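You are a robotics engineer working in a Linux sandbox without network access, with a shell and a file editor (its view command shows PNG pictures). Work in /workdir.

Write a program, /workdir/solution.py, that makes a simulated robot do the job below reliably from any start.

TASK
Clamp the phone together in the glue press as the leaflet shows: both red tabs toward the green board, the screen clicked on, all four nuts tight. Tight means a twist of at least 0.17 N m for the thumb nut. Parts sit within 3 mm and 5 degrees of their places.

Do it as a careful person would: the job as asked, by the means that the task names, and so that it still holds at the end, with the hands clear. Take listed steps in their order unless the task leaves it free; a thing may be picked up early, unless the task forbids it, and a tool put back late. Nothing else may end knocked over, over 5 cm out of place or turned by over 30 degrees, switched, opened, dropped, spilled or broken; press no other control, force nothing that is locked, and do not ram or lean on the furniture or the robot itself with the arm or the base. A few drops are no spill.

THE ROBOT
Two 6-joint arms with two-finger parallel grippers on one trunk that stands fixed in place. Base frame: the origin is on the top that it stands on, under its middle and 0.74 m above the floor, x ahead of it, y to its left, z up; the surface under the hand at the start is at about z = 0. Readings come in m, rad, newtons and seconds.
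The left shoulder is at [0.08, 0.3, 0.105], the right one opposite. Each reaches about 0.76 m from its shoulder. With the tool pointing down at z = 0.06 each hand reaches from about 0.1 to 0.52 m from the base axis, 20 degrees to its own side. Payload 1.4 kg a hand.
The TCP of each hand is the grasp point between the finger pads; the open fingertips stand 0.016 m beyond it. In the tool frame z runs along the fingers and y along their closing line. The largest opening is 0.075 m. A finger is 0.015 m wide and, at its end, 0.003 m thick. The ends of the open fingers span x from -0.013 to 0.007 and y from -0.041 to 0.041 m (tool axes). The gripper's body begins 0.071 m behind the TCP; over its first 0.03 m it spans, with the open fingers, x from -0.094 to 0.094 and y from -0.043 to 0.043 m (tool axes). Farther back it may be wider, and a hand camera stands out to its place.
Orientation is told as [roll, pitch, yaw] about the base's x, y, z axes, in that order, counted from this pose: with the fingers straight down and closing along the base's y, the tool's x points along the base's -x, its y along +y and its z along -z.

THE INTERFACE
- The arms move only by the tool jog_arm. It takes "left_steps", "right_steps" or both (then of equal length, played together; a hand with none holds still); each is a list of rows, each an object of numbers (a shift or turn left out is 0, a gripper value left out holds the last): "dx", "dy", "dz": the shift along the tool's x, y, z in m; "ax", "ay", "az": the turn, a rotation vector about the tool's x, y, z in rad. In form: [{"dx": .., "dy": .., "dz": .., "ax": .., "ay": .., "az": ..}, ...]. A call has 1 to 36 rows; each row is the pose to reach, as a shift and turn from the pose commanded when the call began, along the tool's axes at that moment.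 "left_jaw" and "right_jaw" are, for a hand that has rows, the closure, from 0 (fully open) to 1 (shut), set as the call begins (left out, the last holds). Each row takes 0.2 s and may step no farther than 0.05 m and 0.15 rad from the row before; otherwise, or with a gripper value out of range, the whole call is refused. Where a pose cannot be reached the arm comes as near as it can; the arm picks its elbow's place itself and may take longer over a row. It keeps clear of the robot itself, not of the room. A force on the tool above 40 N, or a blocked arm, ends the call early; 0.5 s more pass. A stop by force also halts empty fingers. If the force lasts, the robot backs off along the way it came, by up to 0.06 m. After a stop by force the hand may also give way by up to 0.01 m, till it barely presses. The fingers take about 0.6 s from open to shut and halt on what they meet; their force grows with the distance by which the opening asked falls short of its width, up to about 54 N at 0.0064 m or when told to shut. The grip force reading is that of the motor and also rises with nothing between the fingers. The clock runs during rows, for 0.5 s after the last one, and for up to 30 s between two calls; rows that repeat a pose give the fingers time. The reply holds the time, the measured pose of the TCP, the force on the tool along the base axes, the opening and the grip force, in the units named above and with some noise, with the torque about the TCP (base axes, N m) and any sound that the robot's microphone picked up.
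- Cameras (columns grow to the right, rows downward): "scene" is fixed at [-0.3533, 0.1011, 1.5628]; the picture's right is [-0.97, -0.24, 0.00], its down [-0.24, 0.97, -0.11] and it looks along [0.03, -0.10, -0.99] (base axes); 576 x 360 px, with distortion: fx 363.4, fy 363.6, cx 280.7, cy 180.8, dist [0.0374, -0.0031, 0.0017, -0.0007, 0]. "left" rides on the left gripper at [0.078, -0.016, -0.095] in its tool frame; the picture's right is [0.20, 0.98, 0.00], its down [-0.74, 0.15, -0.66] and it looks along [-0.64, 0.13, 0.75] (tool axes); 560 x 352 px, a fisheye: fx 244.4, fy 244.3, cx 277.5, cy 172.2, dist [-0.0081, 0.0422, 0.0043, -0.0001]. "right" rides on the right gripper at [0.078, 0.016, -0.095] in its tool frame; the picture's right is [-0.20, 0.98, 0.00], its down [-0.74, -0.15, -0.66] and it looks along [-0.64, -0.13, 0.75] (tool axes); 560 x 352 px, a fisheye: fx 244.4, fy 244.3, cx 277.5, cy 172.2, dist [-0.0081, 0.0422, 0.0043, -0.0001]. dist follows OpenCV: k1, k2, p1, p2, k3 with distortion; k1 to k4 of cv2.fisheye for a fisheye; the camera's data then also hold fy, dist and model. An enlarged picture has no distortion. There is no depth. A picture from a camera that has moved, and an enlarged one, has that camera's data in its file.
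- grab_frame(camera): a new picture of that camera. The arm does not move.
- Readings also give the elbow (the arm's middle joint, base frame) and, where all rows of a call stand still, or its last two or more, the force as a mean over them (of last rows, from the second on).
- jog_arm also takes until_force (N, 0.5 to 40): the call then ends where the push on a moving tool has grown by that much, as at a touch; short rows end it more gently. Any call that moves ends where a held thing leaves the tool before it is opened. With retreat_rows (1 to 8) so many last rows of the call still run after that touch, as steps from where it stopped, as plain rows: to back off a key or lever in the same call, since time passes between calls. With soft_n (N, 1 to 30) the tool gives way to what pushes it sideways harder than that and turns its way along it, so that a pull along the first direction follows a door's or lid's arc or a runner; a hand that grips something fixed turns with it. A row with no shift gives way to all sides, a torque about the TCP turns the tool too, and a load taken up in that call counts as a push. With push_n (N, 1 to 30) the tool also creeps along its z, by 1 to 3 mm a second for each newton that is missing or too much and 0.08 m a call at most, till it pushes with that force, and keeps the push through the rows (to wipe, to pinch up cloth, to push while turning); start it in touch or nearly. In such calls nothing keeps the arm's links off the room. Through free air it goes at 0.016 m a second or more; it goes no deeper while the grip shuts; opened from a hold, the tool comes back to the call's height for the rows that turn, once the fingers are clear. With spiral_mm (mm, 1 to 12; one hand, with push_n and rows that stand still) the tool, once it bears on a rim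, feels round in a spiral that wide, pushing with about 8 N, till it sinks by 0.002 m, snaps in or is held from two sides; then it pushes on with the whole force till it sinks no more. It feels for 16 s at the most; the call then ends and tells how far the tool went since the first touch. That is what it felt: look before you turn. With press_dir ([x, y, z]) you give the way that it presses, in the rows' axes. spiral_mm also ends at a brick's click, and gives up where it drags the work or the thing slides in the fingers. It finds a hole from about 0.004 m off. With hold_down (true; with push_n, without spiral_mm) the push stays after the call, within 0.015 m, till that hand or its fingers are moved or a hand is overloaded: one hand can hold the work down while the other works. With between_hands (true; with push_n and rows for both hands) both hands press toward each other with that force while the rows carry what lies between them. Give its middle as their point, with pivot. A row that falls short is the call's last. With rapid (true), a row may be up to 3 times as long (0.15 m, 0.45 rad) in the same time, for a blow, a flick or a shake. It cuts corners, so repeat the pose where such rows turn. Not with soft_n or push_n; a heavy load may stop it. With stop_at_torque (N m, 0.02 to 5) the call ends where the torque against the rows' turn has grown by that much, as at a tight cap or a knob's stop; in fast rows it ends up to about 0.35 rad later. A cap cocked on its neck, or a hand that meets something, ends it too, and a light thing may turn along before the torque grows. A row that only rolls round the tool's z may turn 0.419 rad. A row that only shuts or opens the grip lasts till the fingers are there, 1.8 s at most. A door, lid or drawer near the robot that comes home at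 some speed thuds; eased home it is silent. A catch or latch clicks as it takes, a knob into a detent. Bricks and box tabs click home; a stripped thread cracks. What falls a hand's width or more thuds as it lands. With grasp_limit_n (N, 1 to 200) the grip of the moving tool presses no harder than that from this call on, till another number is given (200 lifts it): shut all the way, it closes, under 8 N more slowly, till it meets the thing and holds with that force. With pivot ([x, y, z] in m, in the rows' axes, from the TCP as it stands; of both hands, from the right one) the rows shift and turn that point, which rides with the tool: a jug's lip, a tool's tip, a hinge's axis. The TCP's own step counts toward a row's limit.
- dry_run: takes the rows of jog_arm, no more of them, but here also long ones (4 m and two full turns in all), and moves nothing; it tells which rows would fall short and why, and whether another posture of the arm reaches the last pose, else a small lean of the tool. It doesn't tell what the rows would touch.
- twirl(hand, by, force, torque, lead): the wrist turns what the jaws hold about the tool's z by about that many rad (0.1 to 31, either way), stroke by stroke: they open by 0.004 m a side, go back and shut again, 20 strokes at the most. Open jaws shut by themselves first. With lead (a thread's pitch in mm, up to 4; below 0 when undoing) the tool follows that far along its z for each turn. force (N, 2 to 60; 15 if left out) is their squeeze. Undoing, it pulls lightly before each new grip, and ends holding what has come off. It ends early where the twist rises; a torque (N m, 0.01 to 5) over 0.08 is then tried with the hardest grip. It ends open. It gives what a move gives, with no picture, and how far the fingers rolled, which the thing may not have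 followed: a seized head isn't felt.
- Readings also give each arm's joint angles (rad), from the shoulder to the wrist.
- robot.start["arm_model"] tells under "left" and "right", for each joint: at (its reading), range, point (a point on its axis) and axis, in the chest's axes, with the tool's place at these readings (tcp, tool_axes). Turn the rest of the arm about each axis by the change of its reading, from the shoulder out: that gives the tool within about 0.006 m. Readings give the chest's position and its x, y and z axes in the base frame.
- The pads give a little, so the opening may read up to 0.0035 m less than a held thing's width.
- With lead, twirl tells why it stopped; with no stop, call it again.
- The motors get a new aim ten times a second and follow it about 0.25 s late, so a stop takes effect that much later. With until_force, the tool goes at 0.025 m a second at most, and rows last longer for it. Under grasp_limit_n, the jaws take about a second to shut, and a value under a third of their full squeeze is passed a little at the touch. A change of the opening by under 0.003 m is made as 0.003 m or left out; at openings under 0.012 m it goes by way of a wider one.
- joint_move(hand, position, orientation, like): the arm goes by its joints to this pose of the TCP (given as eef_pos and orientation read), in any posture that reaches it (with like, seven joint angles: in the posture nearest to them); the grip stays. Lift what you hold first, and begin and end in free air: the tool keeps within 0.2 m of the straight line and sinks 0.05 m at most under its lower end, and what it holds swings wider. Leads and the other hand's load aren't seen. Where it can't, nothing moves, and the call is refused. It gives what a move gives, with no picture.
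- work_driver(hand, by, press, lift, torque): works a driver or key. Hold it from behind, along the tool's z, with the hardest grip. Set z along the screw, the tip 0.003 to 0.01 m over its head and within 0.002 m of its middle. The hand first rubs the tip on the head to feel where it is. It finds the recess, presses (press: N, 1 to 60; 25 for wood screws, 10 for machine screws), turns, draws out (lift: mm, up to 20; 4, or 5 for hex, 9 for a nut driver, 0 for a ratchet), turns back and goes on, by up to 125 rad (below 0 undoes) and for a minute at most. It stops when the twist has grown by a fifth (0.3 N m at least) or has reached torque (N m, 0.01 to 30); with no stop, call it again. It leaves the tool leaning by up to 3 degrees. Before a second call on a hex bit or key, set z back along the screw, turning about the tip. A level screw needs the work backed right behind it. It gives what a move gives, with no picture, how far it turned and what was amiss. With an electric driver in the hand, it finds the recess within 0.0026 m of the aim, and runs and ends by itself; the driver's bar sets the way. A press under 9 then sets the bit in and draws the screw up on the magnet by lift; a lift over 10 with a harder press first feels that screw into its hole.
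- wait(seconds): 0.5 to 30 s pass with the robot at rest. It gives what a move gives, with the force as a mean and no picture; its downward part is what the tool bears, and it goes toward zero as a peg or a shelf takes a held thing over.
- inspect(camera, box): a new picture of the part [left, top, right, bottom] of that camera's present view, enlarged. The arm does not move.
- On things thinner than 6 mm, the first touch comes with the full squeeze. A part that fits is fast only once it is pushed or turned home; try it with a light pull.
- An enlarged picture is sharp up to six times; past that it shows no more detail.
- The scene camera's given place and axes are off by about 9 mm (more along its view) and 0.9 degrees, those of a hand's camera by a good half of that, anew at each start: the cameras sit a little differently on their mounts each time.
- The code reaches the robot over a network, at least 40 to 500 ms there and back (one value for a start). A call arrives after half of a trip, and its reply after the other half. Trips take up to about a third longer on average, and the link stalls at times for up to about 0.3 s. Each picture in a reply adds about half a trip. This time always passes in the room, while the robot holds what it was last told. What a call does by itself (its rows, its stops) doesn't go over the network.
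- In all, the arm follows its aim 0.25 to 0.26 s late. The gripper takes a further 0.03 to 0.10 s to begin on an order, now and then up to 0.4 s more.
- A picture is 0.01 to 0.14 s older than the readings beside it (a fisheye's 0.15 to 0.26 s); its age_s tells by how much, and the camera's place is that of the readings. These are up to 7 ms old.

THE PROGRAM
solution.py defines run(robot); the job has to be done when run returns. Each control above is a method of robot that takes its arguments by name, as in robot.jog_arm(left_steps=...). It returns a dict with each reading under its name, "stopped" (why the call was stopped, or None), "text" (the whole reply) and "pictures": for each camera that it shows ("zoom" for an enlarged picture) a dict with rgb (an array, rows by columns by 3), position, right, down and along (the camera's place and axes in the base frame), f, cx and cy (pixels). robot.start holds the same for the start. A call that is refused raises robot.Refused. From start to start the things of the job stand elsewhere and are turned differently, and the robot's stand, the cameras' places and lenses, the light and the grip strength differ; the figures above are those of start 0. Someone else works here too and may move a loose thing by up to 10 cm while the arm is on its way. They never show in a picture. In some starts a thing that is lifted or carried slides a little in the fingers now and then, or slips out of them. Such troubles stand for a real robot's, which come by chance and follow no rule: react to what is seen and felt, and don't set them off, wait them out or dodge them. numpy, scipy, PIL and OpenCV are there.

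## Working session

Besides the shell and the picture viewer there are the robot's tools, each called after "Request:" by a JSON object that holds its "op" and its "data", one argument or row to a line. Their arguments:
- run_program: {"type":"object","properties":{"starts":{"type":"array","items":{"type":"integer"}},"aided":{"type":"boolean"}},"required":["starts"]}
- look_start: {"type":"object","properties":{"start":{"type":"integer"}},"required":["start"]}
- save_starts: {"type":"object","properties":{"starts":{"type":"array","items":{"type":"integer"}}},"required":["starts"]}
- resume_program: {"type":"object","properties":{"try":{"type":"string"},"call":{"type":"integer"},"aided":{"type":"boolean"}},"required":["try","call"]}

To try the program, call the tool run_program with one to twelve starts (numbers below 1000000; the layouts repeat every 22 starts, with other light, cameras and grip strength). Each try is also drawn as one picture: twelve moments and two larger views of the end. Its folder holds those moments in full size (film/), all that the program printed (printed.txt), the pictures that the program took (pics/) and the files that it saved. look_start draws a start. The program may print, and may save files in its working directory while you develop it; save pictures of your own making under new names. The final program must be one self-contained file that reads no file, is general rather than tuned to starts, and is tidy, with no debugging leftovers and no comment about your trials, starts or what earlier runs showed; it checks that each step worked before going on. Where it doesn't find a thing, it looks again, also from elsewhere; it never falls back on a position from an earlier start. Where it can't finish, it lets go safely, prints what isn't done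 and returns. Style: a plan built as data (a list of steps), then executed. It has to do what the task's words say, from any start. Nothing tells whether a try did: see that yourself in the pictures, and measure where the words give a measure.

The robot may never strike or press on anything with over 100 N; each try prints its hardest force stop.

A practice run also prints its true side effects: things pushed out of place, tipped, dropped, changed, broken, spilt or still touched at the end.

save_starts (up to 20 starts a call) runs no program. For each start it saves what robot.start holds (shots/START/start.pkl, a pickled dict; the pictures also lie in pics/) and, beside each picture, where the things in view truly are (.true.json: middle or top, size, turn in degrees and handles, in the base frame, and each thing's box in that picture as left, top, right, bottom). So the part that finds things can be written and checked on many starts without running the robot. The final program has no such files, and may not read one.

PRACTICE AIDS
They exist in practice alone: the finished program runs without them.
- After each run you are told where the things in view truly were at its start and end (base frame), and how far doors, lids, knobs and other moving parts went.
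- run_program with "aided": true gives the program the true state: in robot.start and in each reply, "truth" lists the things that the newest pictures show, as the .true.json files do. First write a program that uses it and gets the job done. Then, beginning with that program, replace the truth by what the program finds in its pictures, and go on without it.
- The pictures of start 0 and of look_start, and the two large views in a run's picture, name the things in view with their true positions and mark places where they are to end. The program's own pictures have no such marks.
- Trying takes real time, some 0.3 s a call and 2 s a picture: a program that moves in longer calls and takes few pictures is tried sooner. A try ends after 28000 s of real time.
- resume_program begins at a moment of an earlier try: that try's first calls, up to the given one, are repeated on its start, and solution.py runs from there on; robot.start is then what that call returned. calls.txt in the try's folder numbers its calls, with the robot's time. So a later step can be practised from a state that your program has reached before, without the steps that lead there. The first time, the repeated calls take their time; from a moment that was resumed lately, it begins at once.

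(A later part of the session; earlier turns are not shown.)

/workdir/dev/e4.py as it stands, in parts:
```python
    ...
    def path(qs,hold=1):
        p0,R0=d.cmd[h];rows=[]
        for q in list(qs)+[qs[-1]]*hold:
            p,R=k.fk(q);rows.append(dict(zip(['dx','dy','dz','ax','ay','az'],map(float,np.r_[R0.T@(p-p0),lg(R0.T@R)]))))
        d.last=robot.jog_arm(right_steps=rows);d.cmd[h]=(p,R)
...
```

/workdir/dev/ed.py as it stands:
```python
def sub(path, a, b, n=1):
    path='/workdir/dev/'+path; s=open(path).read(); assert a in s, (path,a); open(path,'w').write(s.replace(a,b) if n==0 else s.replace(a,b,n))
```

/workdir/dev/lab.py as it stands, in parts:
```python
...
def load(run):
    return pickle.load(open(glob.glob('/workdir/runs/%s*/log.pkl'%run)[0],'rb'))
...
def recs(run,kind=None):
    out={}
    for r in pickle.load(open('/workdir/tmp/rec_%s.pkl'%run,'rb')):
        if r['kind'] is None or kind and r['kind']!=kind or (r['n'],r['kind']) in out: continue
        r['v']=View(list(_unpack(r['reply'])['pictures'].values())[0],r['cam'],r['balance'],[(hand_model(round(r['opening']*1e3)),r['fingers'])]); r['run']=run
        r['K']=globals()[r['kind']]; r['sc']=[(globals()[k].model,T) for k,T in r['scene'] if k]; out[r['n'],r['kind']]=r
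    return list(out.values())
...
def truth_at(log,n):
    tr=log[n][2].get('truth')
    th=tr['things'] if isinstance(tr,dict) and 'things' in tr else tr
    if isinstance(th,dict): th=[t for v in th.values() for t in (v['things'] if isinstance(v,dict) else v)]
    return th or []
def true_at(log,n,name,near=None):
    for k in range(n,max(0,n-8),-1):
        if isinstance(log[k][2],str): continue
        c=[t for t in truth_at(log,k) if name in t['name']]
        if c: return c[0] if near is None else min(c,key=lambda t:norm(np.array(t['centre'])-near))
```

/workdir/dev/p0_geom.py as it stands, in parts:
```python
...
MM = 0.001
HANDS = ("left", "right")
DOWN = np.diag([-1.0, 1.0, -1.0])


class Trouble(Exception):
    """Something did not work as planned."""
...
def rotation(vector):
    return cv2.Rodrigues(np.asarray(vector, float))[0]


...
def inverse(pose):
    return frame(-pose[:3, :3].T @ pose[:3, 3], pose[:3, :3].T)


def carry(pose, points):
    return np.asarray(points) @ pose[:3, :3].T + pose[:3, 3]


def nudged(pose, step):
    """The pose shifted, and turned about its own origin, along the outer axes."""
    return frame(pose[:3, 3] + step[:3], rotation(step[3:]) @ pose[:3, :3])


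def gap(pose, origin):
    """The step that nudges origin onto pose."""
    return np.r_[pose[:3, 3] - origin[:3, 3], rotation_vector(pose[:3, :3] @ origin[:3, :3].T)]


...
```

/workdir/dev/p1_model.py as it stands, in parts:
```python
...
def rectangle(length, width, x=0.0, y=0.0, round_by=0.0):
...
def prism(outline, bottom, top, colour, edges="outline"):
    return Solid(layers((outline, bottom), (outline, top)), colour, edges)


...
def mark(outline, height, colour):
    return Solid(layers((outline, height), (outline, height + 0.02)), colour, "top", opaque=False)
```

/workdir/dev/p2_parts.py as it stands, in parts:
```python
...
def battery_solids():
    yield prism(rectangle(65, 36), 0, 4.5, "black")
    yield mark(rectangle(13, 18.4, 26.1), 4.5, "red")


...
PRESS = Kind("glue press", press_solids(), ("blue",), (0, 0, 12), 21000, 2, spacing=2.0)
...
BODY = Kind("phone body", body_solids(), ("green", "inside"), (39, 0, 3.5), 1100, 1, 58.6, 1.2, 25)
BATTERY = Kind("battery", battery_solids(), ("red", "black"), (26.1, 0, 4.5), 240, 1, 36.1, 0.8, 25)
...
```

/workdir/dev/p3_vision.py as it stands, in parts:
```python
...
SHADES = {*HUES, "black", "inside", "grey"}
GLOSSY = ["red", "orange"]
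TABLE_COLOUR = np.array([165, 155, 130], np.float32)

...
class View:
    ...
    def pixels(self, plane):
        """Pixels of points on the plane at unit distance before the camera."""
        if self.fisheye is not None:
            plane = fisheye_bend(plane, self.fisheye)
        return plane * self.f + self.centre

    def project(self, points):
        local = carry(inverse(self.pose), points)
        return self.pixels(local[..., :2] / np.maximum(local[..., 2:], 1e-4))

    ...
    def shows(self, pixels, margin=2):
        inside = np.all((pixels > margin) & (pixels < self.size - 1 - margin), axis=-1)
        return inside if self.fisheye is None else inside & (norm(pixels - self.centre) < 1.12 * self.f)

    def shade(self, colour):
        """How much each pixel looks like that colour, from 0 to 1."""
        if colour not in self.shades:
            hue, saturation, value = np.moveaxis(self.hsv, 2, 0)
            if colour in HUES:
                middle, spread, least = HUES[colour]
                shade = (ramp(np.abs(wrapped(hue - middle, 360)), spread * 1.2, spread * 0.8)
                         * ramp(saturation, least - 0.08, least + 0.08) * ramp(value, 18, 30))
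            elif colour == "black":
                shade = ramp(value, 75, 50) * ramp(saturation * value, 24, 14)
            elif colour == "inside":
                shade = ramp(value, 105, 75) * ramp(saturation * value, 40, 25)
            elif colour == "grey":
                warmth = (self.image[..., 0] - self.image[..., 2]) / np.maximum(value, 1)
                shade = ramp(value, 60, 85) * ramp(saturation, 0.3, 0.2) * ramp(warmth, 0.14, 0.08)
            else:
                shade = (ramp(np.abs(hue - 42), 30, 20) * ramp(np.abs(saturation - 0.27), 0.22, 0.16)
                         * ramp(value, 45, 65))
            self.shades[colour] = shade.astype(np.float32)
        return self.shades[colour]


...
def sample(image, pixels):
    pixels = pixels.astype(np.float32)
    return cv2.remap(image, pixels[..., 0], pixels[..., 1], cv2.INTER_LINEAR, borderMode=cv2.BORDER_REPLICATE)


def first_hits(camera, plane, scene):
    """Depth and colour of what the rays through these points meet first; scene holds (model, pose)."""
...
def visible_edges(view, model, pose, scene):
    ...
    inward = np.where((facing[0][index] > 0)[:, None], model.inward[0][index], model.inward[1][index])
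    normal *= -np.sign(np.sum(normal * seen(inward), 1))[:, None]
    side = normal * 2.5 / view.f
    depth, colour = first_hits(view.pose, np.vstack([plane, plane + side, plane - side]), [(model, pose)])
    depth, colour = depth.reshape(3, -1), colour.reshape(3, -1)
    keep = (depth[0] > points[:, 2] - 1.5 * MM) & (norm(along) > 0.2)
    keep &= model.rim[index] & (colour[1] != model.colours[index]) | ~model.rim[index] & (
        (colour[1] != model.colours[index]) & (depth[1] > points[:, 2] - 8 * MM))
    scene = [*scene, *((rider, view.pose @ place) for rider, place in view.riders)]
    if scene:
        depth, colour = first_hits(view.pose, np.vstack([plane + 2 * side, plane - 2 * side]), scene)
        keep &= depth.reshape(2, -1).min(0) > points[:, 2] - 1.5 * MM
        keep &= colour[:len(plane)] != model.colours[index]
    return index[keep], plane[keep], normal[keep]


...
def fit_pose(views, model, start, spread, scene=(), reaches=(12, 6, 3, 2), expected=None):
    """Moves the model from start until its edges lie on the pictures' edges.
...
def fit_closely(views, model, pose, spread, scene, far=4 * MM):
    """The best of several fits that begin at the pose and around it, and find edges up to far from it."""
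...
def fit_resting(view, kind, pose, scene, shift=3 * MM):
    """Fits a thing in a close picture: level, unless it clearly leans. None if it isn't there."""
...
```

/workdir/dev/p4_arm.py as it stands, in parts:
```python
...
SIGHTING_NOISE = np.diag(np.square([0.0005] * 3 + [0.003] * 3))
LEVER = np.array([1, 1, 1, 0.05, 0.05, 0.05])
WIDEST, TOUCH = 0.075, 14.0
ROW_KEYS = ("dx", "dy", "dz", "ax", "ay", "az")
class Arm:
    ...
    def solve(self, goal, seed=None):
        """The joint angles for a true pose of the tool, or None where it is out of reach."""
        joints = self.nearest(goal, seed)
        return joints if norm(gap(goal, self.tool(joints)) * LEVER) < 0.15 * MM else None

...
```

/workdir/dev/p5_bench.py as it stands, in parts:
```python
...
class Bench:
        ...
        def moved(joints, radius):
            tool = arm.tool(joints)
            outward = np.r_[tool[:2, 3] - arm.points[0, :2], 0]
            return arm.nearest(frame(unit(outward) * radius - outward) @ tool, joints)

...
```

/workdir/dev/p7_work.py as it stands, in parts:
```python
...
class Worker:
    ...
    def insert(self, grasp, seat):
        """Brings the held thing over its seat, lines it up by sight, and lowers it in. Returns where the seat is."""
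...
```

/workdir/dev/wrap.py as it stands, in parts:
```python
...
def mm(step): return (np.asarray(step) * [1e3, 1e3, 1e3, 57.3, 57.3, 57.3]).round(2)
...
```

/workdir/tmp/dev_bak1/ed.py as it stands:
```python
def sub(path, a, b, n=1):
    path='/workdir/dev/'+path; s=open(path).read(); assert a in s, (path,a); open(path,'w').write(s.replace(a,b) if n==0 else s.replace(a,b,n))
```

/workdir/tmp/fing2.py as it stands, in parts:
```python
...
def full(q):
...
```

```bash
cd /workdir/dev; python - <<'E'
from ed import sub
sub('p2_parts.py','''    yield prism(rectangle(65, 36), 0, 4.5, "black")
    yield mark(rectangle(13, 18.4, 26.1), 4.5, "red")''','''    yield prism(rectangle(65, 36), 0, 4.5, "dark", "none")
    yield mark(rectangle(65, 35.8), 4.5, "black")
    yield mark(rectangle(12.65, 18.4, 26.35), 4.75, "red")''')
sub('p3_vision.py','''        keep &= colour[:len(plane)] != model.colours[index]''','''        keep &= (colour[:len(plane)] != model.colours[index]) | (FAINT and view.fisheye is None)''')
sub('p3_vision.py','''GLOSSY = ["red", "orange"]''','''GLOSSY = ["red", "orange"]
FAINT = True''')
E
cd ..; cat > tmp/t33.py <<'E'
import sys; sys.path.insert(0,'/workdir/dev'); from lab import *; import lab
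K=sys.argv[1]; name={v:k for k,v in NAMES.items()}[getattr(lab,K)]
for run in sys.argv[2:] or ('020_start2','020_start8','020_start15','020_start19'):
    log=load(run)
    for r in recs(run,K):
        if r['who']=='take': continue
        v=r['v']; P=[T for m,T in r['sc'] if m is PRESS.model][0]; sc=[s for s in r['sc'] if s[0] is not PRESS.model]
        Pf=fit_pose([v],PRESS.model,P,[.002]*3+[.012]*3,sc+[(r['K'].model,r['pose'])],(8,5,3,2)).pose
        tp=true_at(log,r['n'],'press ') ; tp=[t for k in range(r['n'],0,-1) if not isinstance(log[k][2],str) for t in truth_at(log,k) if t['name'].startswith('glue') or 'lcd glue' in t['name']]
        t=true_at(log,r['n'],name,r['pose'][:3,3]); b=true_at(log,r['n'],'phone body')
        B=[T for m,T in r['sc'] if m is BODY.model]
        out=''
        for faint in (False,True):
            lab.FAINT=faint
            f=fit_closely([v],r['K'].model,r['start'],r['spread'],r['sc'],r['far'])
            c=carry(inverse(Pf)@f.pose,r['K'].model.middle)-carry(inverse(P)@B[0],BODY.model.middle)*[1,1,0]
            out+=' | %.2f %3d %s %s'%(f.support,f.count,(c*1e3).round(1),mm(gap(inverse(Pf)@f.pose,np.eye(4)))[3:].round(1))
        d=rotation((0,0,-np.radians(b['yaw'])))@(np.array(t['centre'])-np.array(b['centre'])*[1,1,0])
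        print(run[4:],r['n'],r['who'][:6],(d*1e3).round(),t['tilt'],out)
E
python tmp/t33.py BATTERY
```

```text
start2 110 sight_ [-16.   1.  37.] 1  | 0.82  73 [-13.8   1.7  36.2] [ 0.3  1.8 -0.3] | 0.91 121 [-13.4   1.1  35.3] [-0.6  0.2  1. ]
start2 123 seated [-11.  -1.  24.] 0  | 1.00  40 [-11.7  -1.3  23. ] [ 0.  -0.  -0.3] | 0.94 161 [-8.7 -1.2 20.5] [-0.1 -1.2 -0.2]
start8 202 sight_ [-6.  2. 36.] 1  | 0.97  86 [-7.   2.4 35.2] [ 1.  -0.9 -1.5] | 0.91 117 [-7.   2.4 35.2] [ 1.  -0.9 -1.5]
start8 212 seated [-8. -1. 26.] 1  | 1.00  40 [-9.8 -0.3 25. ] [ 0.3 -0.2  0.7] | 0.97 166 [-9.7 -0.3 24.8] [ 0.2 -0.6  0.9]
start15 137 sight_ [-14.  -2.  38.] 2  | 1.00  40 [-12.2  -1.3  35.9] [ 0.1 -1.5  0.4] | 0.96 127 [-12.   -1.2  35. ] [-0.8 -3.1 -0. ]
start15 148 seated [-14.  -1.  26.] 4  | 1.00  40 [-12.6   0.1  22.2] [ 0.1  0.8 -0.4] | 0.95 163 [-13.3  -0.   23. ] [-0.3 -0.2 -0.6]
start15 151 seated [-14.  -1.  26.] 4  | 1.00  40 [-12.8   0.8  22.3] [ 0.2  0.6 -0.6] | 0.92 158 [-13.3   1.   23.6] [ 0.   0.4 -2.5]
start15 154 seated [-14.  -1.  26.] 4  | 1.00  40 [-12.4  -0.1  22.2] [-0.1  0.8 -0.4] | 0.83 143 [-10.6  -0.4  22.7] [-0.   1.3  0.1]
start19 139 sight_ [-11.   0.  37.] 0  | 1.00  40 [-10.3   0.2  35.2] [-0.2  0.5  0.4] | 0.97 126 [-9.4  0.3 34.3] [-0.3  0.4  0.3]
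start19 150 seated [-13.   0.  26.] 3  | 1.00  40 [-11.9   0.3  22. ] [0.2 0.8 0.1] | 0.88 152 [-10.6   0.8  20.2] [0.4 0.9 0.5]
start19 153 seated [-13.   0.  26.] 3  | 1.00  40 [-12.6   0.8  22.7] [ 0.2  0.4 -0.1] | 0.91 156 [-12.5   2.   22.6] [-0.3  1.2 -1. ]
start19 206 sight_ [-7. -2. 35.] 7  | 0.52  33 [-11.   -1.2  35. ] [0.2 2.4 0.1] | 0.55  70 [-11.4  -1.2  34.7] [0.3 2.1 0.1]
start19 209 sight_ [-11.  -1.  31.] 10  | 0.70  28 [-12.1   0.1  34.1] [-0.3 -0.1  0.4] | 0.62  81 [-12.3   0.5  34.2] [-0.3 -1.1 -0.3]
start19 212 sight_ [-10.  -2.  25.] 5  | 0.60  48 [-6.2 -0.9 45.1] [ 0.2 -0.3 -0. ] | 0.65  89 [-5.4 -1.1 45.2] [ 0.6  1.5 -0.2]
start19 215 sight_ [-10.  -2.  25.] 5  | 0.67  53 [-6.1 -0.8 45.9] [-0.9 -0.8  0.1] | 0.60  93 [-5.1 -0.6 46.7] [-0.7  0.1 -0. ]
```

```bash
cd /workdir/dev; python - <<'E'
from ed import sub
sub('p3_vision.py','''        keep &= (colour[:len(plane)] != model.colours[index]) | (FAINT and view.fisheye is None)''','''        keep &= colour[:len(plane)] != model.colours[index]''')
sub('p3_vision.py','''GLOSSY = ["red", "orange"]
FAINT = True''','''GLOSSY = ["red", "orange"]''')
E
cat >> p3_vision.py <<'E'


class Print:
    """The print on a flat thing's top face, learned from one picture, to find its pose where its edges hardly show."""

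    def __init__(self, view, model, pose, scene):
        x, y = np.meshgrid(*(np.arange(model.low[k] + 1.5 * MM, model.high[k] - 1.5 * MM, 0.33 * MM) for k in (0, 1)))
        self.points = np.dstack([x, y, np.full(x.shape, model.high[2])])
        self.face, self.clear = self.read(view, pose), self.uncovered(view, pose, scene)

    def read(self, view, pose):
        return np.log(sample(view.hsv, view.project(carry(pose, self.points)))[..., 2] + 10)

    def uncovered(self, view, pose, scene):
        local = carry(inverse(view.pose) @ pose, self.points).reshape(-1, 3)
        plane = local[:, :2] / local[:, 2:]
        clear = (first_hits(view.pose, plane, view.with_riders(scene))[0] > local[:, 2] - 2 * MM) & view.shows(view.pixels(plane))
        return cv2.erode(clear.reshape(self.points.shape[:2]).astype(np.uint8), np.ones((19, 19))) > 0

    @staticmethod
    def pattern(face, blur):
        """The face's detail of about that size, with its contrast evened out."""
        detail = cv2.GaussianBlur(face, (0, 0), blur) - cv2.GaussianBlur(face, (0, 0), 2.5 * blur)
        return detail / np.sqrt(cv2.GaussianBlur(detail ** 2, (0, 0), 10) + 0.03 ** 2)

    def fit(self, view, pose, spread, scene):
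        """The pose near this one in which the view shows the print, and how well it then agrees, up to 1."""
        start, clear = pose, self.clear & self.uncovered(view, pose, scene)
        prior = np.linalg.inv(spread) if np.ndim(spread) == 2 else np.diag(1 / np.square(spread))
        if clear.mean() < 0.25:
            return pose, 0.0
        for blur in (6, 6, 6, 3.5, 3.5, 3.5, 2, 2, 2, 1.3, 1.3, 1.3):
            wanted, nudges = self.pattern(self.face, blur)[clear], np.diag(0.1 * MM * blur / LEVER)
            seen, *moved = (self.pattern(self.read(view, nudged(pose, step)), blur)[clear] for step in (np.zeros(6), *nudges, *-nudges))
            slopes = (np.array(moved[:6]) - moved[6:]).T / (2 * np.diag(nudges))
            weight = 1 / (1 + 4 * (wanted - seen) ** 2) / blur ** 2
            pose = nudged(pose, np.linalg.solve(slopes.T @ (slopes * weight[:, None]) + prior,
                                                slopes.T @ (weight * (wanted - seen)) + prior @ gap(start, pose)))
        return pose, np.corrcoef(seen, wanted)[0, 1]
E
python - <<'E'
from ed import sub
sub('p3_vision.py','''    scene = [*scene, *((rider, view.pose @ place) for rider, place in view.riders)]
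''','''    scene = view.with_riders(scene)
''')
sub('p3_vision.py','''    def shade(self, colour):''','''    def with_riders(self, scene):
        return [*scene, *((rider, self.pose @ place) for rider, place in self.riders)]

    def shade(self, colour):''')
sub('p4_arm.py','''LEVER = np.array([1, 1, 1, 0.05, 0.05, 0.05])
''','')
sub('p0_geom.py','''DOWN = np.diag([-1.0, 1.0, -1.0])
''','''DOWN = np.diag([-1.0, 1.0, -1.0])
# Weighs a step's turn like the shift that it causes a little way off.
LEVER = np.array([1, 1, 1, 0.05, 0.05, 0.05])
''')
E
cd ..; cat > tmp/t34.py <<'E'
import sys; sys.path.insert(0,'/workdir/dev'); from lab import *; import lab
K='BATTERY'; name='battery'
for run in sys.argv[1:] or ('020_start2','020_start8','020_start15','020_start19'):
    log=load(run)
    for r in recs(run,K):
        v=r['v']
        if r['who']=='take':
            if r['n']<160 or run!='020_start19':
                f=fit_resting(v,BATTERY,r['pose'],r['sc']); pr=Print(v,BATTERY.model,f.pose,r['sc']); print('  learn',r['n'],round(f.support,2),pr.clear.mean().round(2))
            continue
        B=[T for m,T in r['sc'] if m is BODY.model][0]; sc=[s for s in r['sc'] if s[0] is not BODY.model]
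        Bf=fit_closely([v],BODY.model,B,[.002]*3+[.012]*3,sc+[(r['K'].model,r['pose'])]).pose
        t=true_at(log,r['n'],name,r['pose'][:3,3]); b=true_at(log,r['n'],'phone body')
        f=fit_closely([v],r['K'].model,r['start'],r['spread'],r['sc'],r['far']); t0=time.time()
        T,c=pr.fit(v,f.pose,[.003]*3+[.06]*3,r['sc']); out=''
        for X,s in ((f.pose,f.support),(T,c)):
            out+=' | %.2f %s %s'%(s,(carry(inverse(Bf)@X,BATTERY.model.middle)*1e3+[0,0,20]).round(1),mm(gap(inverse(Bf)@X,np.eye(4)))[3:].round(1))
        d=rotation((0,0,-np.radians(b['yaw'])))@(np.array(t['centre'])-np.array(b['centre'])*[1,1,0])
        print(run[4:],r['n'],r['who'][:6],(d*1e3).round(),t['tilt'],out,'%.2fs'%(time.time()-t0))
E
python tmp/t34.py
```

```text
  learn 103 0.88 0.6
start2 110 sight_ [-16.   1.  37.] 1  | 0.82 [-13.1   1.8  36.5] [ 0.2  2.  -0.3] | 0.89 [-13.6   1.   36.2] [-0.2  1.5  1.2] 0.60s
start2 123 seated [-11.  -1.  24.] 0  | 1.00 [-11.   -0.3  23.2] [-0.2  0.1 -0.1] | 0.90 [-9.5 -0.4 21.8] [-0.2  0.5  0.1] 0.61s
  learn 108 0.88 1.0
  learn 124 0.95 1.0
  learn 138 0.88 1.0
  learn 177 0.97 1.0
  learn 194 1.0 1.0
start8 202 sight_ [-6.  2. 36.] 1  | 0.97 [-6.9  2.4 35.4] [ 0.8 -1.  -1.6] | 0.90 [-7.1  1.7 35. ] [ 0.  -1.4 -0.4] 0.55s
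start8 212 seated [-8. -1. 26.] 1  | 1.00 [-9.4 -0.5 25.1] [ 0.1 -0.1  0.7] | 0.92 [-8.6 -1.1 25.7] [-1.2 -0.5  1.3] 0.49s
  learn 57 0.92 1.0
  learn 129 0.94 1.0
start15 137 sight_ [-14.  -2.  38.] 2  | 1.00 [-12.1  -1.4  36.2] [-0.1 -1.2  0.5] | 0.92 [-12.5  -1.5  36.7] [ 0.2 -0.7  0.6] 0.56s
start15 148 seated [-14.  -1.  26.] 4  | 1.00 [-12.4  -0.   22.4] [-0.1  0.9 -0.2] | 0.91 [-12.6  -0.1  24.3] [0.6 5.3 0. ] 0.38s
start15 151 seated [-14.  -1.  26.] 4  | 1.00 [-12.7   0.9  22.3] [-0.   0.6 -0.5] | 0.92 [-12.2   1.4  22.4] [1.7 4.2 0.2] 0.39s
start15 154 seated [-14.  -1.  26.] 4  | 1.00 [-13.8  -0.3  22.6] [ 0.2 -0.2 -0.2] | 0.90 [-14.1  -0.4  24.6] [ 0.5  4.1 -0.1] 0.41s
  learn 118 1.0 1.0
  learn 132 0.94 1.0
start19 139 sight_ [-11.   0.  37.] 0  | 1.00 [-9.8  0.2 35.4] [-0.3  0.7  0.1] | 0.96 [-10.1   0.2  36. ] [0.2 1.6 0. ] 0.62s
start19 150 seated [-13.   0.  26.] 3  | 1.00 [-11.5   0.3  22.2] [-0.   0.8 -0.2] | 0.95 [-11.9   0.2  24.6] [0.6 5.1 0. ] 0.49s
start19 153 seated [-13.   0.  26.] 3  | 1.00 [-12.4   1.   22.7] [-0.1  0.3 -0.5] | 0.94 [-12.    2.3  21.9] [ 2.   3.4 -0.2] 0.43s
start19 206 sight_ [-7. -2. 35.] 7  | 0.52 [-11.   -3.   35.3] [0.6 2.2 0.2] | 0.64 [-6.5 -2.6 35.7] [ 0.2  3.5 -0.9] 0.39s
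start19 209 sight_ [-11.  -1.  31.] 10  | 0.70 [-12.2  -1.7  34.5] [-0.1 -0.2  0.5] | 0.59 [-11.7  -1.5  31.6] [-3.  -3.5 -0.8] 0.41s
start19 212 sight_ [-10.  -2.  25.] 5  | 0.60 [-6.7 -2.6 45.6] [ 0.1 -0.3  0. ] | 0.28 [-4.8 -1.7 46.3] [-5.2  2.2  0.2] 0.44s
start19 215 sight_ [-10.  -2.  25.] 5  | 0.67 [-7.4 -0.7 51.7] [-0.3 -0.5  0.2] | 0.26 [-6.3 -1.1 48.7] [-2.   5.   0.2] 0.41s
```

```bash
cd /workdir; grep -h "  seat " runs/01[3-9]*/printed.txt runs/020*/printed.txt | sed 's/.*seat //' | sort | cut -c1-90
```

```text
battery 0.79 71 [ 6.98  2.73  1.97  5.88 -6.08  3.59]
battery 0.8 72 [ 8.37  1.97 -0.19  4.15 -5.33  2.84]
battery 1.0 40 [ 0.14  1.55 -2.09  0.92 -0.05 -0.18]
battery 1.0 40 [ 0.37  0.99 -2.04  0.78 -0.21 -0.16]
battery 1.0 40 [-0.11 -0.41 -0.03 -0.69 -0.24  0.48]
battery 1.0 40 [-0.25  1.55 -1.96  0.96  0.06 -0.09]
battery 1.0 40 [-1.3   0.67 -0.97  0.28 -0.04 -0.32]
clamp bar 0.95 188 [ 1.79 -0.04 -0.89 -3.63  2.2  -0.1 ]
clamp bar 0.98 118 [-1.26 -0.17  1.55 -0.42  2.27 -0.48]
clamp bar 0.98 168 [-0.49  0.84 -1.84  0.2  -0.65 -0.09]
clamp bar 0.99 107 [ 1.06  0.33 -1.04  0.08 -0.08 -0.31]
clamp bar 1.0 108 [ 0.46 -0.26 -0.8  -0.03  0.03 -0.05]
clamp bar 1.0 117 [ 0.42 -0.04 -1.02  0.14  0.06 -0.46]
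clamp bar 1.0 97 [ 0.39 -0.49 -0.84 -0.14  0.02 -0.09]
end stop 0.97 180 [-0.35 -0.28 -0.06 -0.13  0.08  0.11]
end stop 0.98 144 [-0.63  0.14 -0.46  0.04 -0.09 -0.05]
end stop 0.98 152 [-0.23 -0.05 -0.07  0.11 -0.04 -0.24]
end stop 0.99 125 [-0.73 -0.09 -0.15  0.43  0.04 -0.24]
end stop 0.99 139 [-0.63 -0.53  0.32 -0.35  0.53  0.04]
end stop 0.99 143 [ 0.11 -0.35 -0.37 -0.04 -0.11  0.19]
end stop 0.99 146 [ 0.09  0.24 -0.2   0.26 -0.6  -0.09]
end stop 0.99 148 [ 0.1  -0.29 -0.27 -0.15 -0.06 -0.03]
pad 0.98 234 [-1.12  1.04 -0.98 -0.91 -0.42 -0.17]
pad 0.99 200 [-0.46 -1.   -0.43  0.21 -0.27 -0.34]
pad 1.0 201 [-0.03  2.05 -0.22  0.04 -0.06 -0.06]
phone body 0.99 468 [ 0.13  0.26 -0.23  0.28 -0.35  0.18]
phone body 1.0 461 [-0.06  0.19 -0.23  0.02 -0.22  0.03]
phone body 1.0 469 [-0.46  0.17 -0.16  0.13  0.02  0.27]
phone body 1.0 471 [-0.5   0.25  0.02 -0.15 -0.   -0.2 ]
pressure plate 0.99 266 [ 0.56  0.68 -3.49 -0.91 -0.51  0.03]
pressure plate 0.99 274 [-0.71  0.69 -2.09  0.08 -0.06 -0.04]
pressure plate 0.99 274 [-0.71  0.7  -2.09  0.09 -0.08 -0.03]
pressure plate 0.99 279 [-0.83  0.85 -1.82  0.12 -0.47 -0.32]
pressure plate 0.99 279 [-0.94  1.07 -2.39  0.22 -0.29 -0.04]
pressure plate 0.99 279 [-1.02  1.11 -2.39  0.05 -0.27 -0.06]
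pressure plate 0.99 280 [-1.01  1.07 -2.32  0.03 -0.24 -0.06]
pressure plate 0.99 280 [-1.02  1.09 -2.34  0.03 -0.29 -0.06]
pressure plate 0.99 281 [ 0.33 -0.11 -2.49  0.14 -0.32 -0.  ]
pressure plate 0.99 282 [ 0.44  1.65 -1.75  0.26  0.25  0.1 ]
pressure plate 1.0 275 [ 0.37 -0.75 -1.63  0.25  0.31  0.04]
screen 0.95 208 [-0.7   0.14 -0.8   0.32 -0.15 -0.07]
screen 0.96 211 [ 0.71  0.68  0.23  1.31 -0.08 -0.24]
screen 0.98 184 [ 0.89  0.14 -0.35  0.83  0.06 -0.44]
screen 0.98 212 [ 1.41  0.51  0.07  1.36 -0.12 -0.23]
screen 0.98 214 [ 1.39  0.57  0.02  1.23 -0.28 -0.26]
screen 0.99 189 [-0.55 -1.07 -0.35  0.09 -0.32 -0.32]
screen 0.99 190 [ 0.26 -0.36  0.11  0.56 -0.16  0.08]
screen 0.99 204 [-0.38  0.36  0.1   0.61 -0.3  -0.4 ]
screen 0.99 214 [ 1.43  0.51  0.05  1.3  -0.04 -0.21]
screen 0.99 216 [ 1.13  0.76  0.35  1.21  0.11 -0.29]
screen 0.99 218 [-0.17  0.77  0.46  1.38 -0.25 -0.04]
screen 0.99 218 [-0.77  0.11 -0.37  0.1  -0.37 -0.23]
screen 1.0 220 [ 0.75 -0.09 -0.32  0.05 -0.24  0.05]
thumb nut 0.89 96 [-0.28  0.28 -0.02  0.03  0.02  0.  ]
thumb nut 0.91 98 [ 0.07 -0.16 -0.5   0.3   0.09 -0.  ]
thumb nut 0.94 101 [-0.91 -0.49  1.19  0.59 -0.35 -0.  ]
thumb nut 0.95 103 [-0.41 -0.45 -0.38  0.44 -0.39 -0.  ]
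```

```bash
cd /workdir; for r in runs/020*; do echo $r; grep -h "plan \|  close \|  down \|  load " $r/printed.txt | sed 's/^\[[^]]*\]//' | awk '/plan/{k=$3" "$4} /close/{c=$0} /down/{print k, c, $0}' | sed 's/  */ /g' | sed 's/close \([0-9.]*\) \([0-9]*\) \[[^]]*\] at/\1/; s/down \[[^]]*\]//' | cut -c1-110; done | sort
```

```text
battery direct 0.62 [296.75 227.18 25.58 0.17 -0.08 -90.18] f 929  [-2.3, -0.3, 2.3]
battery direct 0.65 [296.86 222.03 23.09 -0.3 -0.21 -90.4 ] f 925  [-0.3, 0.4, 1.2]
battery direct 0.66 [296.32 219.73 22.82 0.05 0.07 -90.09] f 930  [-0.2, -0.2, 1.4]
battery direct 0.77 [295.13 219.56 22. 0.52 0.65 -89.75] f 933  [-0.4, -0.5, 0.9]
battery direct 0.86 [ 139.86 171.14 -2.22 -2.12 -0.22 -127.74] f 933  [0.4, 0.0, 1.1]
battery direct 0.86 [271.49 60.34 -0.08 -0.5 -0.41 -0.13] f 934  [0.0, 1.0, 3.6]
battery direct 0.86 [348.96 -77.49 5.63 0.47 12.68 1.61] f 932  [2.2, -4.1, 0.5]
battery direct 0.87 [ 141.87 178.56 2.99 0.3 1.46 -126.84] f 933  [-0.3, -5.1, 3.2]
battery direct 0.89 [ 138.37 170.46 -2.99 2.16 -0.55 -127.46] f 927  [-0.4, 0.2, 1.5]
battery direct 0.91 [ 139.91 171.79 -1.11 -1.89 0.02 -127.47] f 923  [-0.4, -0.9, 0.8]
battery direct 0.91 [268.71 -30.18 -1.7 0.33 2.2 1.1 ] f 930  [2.2, -1.7, 3.8]
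battery direct 0.92 [ 138.26 170.1 -2.72 1.66 -0.33 -127.14] f 930  [0.4, -2.5, 5.5]
battery relay 0.89 [278.24 202.82 8.2 -0.05 1.29 16.59] f 930  [2.5, 0.6, 9.2]
battery relay 0.91 [281.97 328.83 -1.6 0.31 1.52 178.36] f 916  [-0.7, 2.0, 8.5]
clamp bar 0.89 [ 448.87 -255.05 7.73 0.05 -0.18 92.63] f 589  [0.2, 0.6, 0.7]
clamp bar 0.93 [ 396.56 -154.29 9.05 0.65 -0.51 84.36] f 549  [0.2, 0.1, 0.1]
clamp bar 0.95 [ 359.53 -164.15 10.64 -0.41 0.46 103.99] f 544  [0.6, -0.5, 1.3]
clamp bar 0.96 [ 446.86 -159.89 8.03 -0.14 0.41 84.63] f 595  [-0.2, -0.4, 1.7]
clamp bar 0.98 [ 338.03 -276.11 11.17 -0.37 0.55 78.46] f 598  [0.6, 0.1, -1.7]
clamp bar 0.99 [ 386.99 -286.73 11.25 -0.38 0.54 78.42] f 596  [0.2, 0.6, 0.9]
clamp bar 0.99 [ 398.36 -257.64 10.92 -0.54 0.54 92.61] f 589  [-0.3, 0.2, 2.0]
end stop 0.83 [270.82 60.4 1.02 0.06 -0.19 0.59] f 856  [-1.6, 1.5, 0.2]
end stop 0.87 [384.43 238.54 -1.19 0.19 -0.01 -75.63] f 832  [1.2, -0.1, 1.1]
end stop 0.88 [477.29 1.36 1.02 -1.35 0.39 164.59] f 888  [3.4, 3.5, -0.2]
end stop 0.89 [ 451.01 -119.52 -1. -0.49 -0.3 176.44] f 830  [1.1, -0.1, 0.9]
end stop 0.89 [352.18 68.99 0.47 -0.57 -0.6 -5.68] f 834  [0.2, 0.5, 1.1]
end stop 0.91 [431.15 127.21 -3.14 -0.25 -0.27 -62.14] f 815  [0.0, 0.7, 2.0]
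end stop 0.93 [444.25 -28.53 -1.64 0.41 -0.23 68.56] f 816  [0.4, 0.6, 1.4]
end stop 0.93 [452.48 -97.07 -2.97 0.28 -0.1 97.96] f 783  [-1.1, -0.9, 1.5]
end stop 0.96 [480.4 -18.24 0.37 -0.83 0.44 100.84] f 917  [-0.4, 0.3, 1.0]
pad direct 0.99 [ 180.48 -244.68 14.91 -0.83 0.09 79.16] f 642  [-0.9, 3.4, 0.0]
pad direct 1.0 [ 175.74 -242.72 13.12 -0.19 0.62 78.28] f 514  [0.4, 0.0, 0.4]
pad direct 1.0 [ 233.18 -136.25 11.34 -0.23 0.59 84.5 ] f 572  [-0.5, -0.9, 0.0]
pad direct 1.0 [ 233.34 -264.66 12.5 -0.28 0.47 92.51] f 539  [0.4, -0.6, 1.3]
pad direct 1.0 [149.48 58.96 0.82 -0.07 0.22 89.99] f 551  [-0.4, -0.3, 0.8]
phone body 0.97 [261.45 190.54 10.97 -0.06 0.33 -92.2 ] f 570  [-0.8, -0.1, 1.2]
phone body 0.99 [122.02 31.47 0.92 -0.06 0.57 44.98] f 554  [0.7, 0.7, 1.3]
phone body 1.0 [ 135.98 484.99 13.34 -0.14 1.05 -105.33] f 574  [0.0, 0.1, 0.7]
phone body 1.0 [ 201.94 382.2 11.48 -0.13 1.13 -107.9 ] f 538  [0.3, 0.3, 0.5]
phone body 1.0 [227.36 162.06 16.49 0.69 0.91 -88.79] f 609  [0.2, 0.1, 1.7]
pressure plate 0.88 [ 286.13 -230.92 9.62 -5.02 8.64 84.81] f 577  [1.0, -0.6, 0.9]
pressure plate 0.97 [ 323.17 -145.88 9.04 0.02 0.03 84.69] f 545  [0.4, -0.6, 1.4]
pressure plate 0.98 [165.85 18.51 6.15 -10.02 -8.86 74.97] f 573  [0.6, -1.1, 0.9]
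pressure plate 1.0 [263.75 -40.31 35.46 0.31 -0.3 89.7 ] f 569  [-0.2, -0.3, 0.5]
runs/020_start15
runs/020_start19
runs/020_start2
runs/020_start8
screen direct 0.98 [ 294.56 349.86 11.51 0.31 0.34 -108.16] f 505  [0.1, 0.5, 1.5]
screen direct 0.98 [276.66 -39.38 28.58 0.55 0.5 -90.2 ] f 559  [0.2, -0.2, 1.4]
screen direct 0.99 [278.38 -39.04 28.08 -0.02 -0.4 -89.96] f 569  [-1.1, 2.7, 0.2]
screen direct 0.99 [357.17 188.01 9.5 0.5 0.57 -92.31] f 568  [-0.2, 0.7, 1.1]
screen direct 1.0 [277.21 -39.67 28.24 -0.08 -0.3 -90.22] f 572  [0.2, 0.3, 1.2]
screen direct 1.0 [278.11 -38.89 27.99 -0.17 -0.25 -89.92] f 578  [-0.6, 0.4, 0.9]
screen direct 1.0 [322.84 165.34 10.9 0.36 0.53 -88.89] f 528  [0.7, 1.0, 1.6]
thumb nut 0.87 [62.17 92.66 2.94 0.51 -0.08 0.03] f 935  [0.1, -3.5, -1.2]
thumb nut 0.89 [341.46 55.33 0.7 -0.06 -0.05 -0.03] f 926  [3.6, 5.4, 0.1]
thumb nut 0.91 [380.53 -93.56 -0.06 0.44 -0.45 -0.01] f 931  [-1.1, -1.1, 1.1]
thumb nut 0.93 [131.31 59.98 1.36 0.11 -0.03 -0.02] f 930  [-0.7, 0.6, 0.7]
thumb nut 0.93 [330.87 -10.82 -2.08 -0.02 -0.61 -0.01] f 932  [-0.5, 0.0, 0.9]
thumb nut 0.94 [ 268.88 -164.02 -0.21 -0.17 -0.39 0.01] f 928  [-0.1, 0.5, 1.1]
thumb nut 0.94 [ 348.55 -382.41 0.34 -0.08 -0.02 0.01] f 928  [-0.4, -0.5, 1.1]
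thumb nut 0.94 [383.11 55.59 -0.36 -0.16 -0.18 0.03] f 934  [-1.4, 0.3, 0.7]
thumb nut 0.94 [407.97 203.45 -0.89 0.17 -0.35 0.02] f 926  [0.1, -0.8, 0.9]
thumb nut 0.96 [153.49 -73.24 0.93 -0.01 -0.05 0.01] f 931  [0.4, -0.5, 0.2]
thumb nut 0.96 [367.12 -10.7 1.27 -0.11 -0.25 -0.02] f 931  [-0.1, 0.2, 1.2]
```

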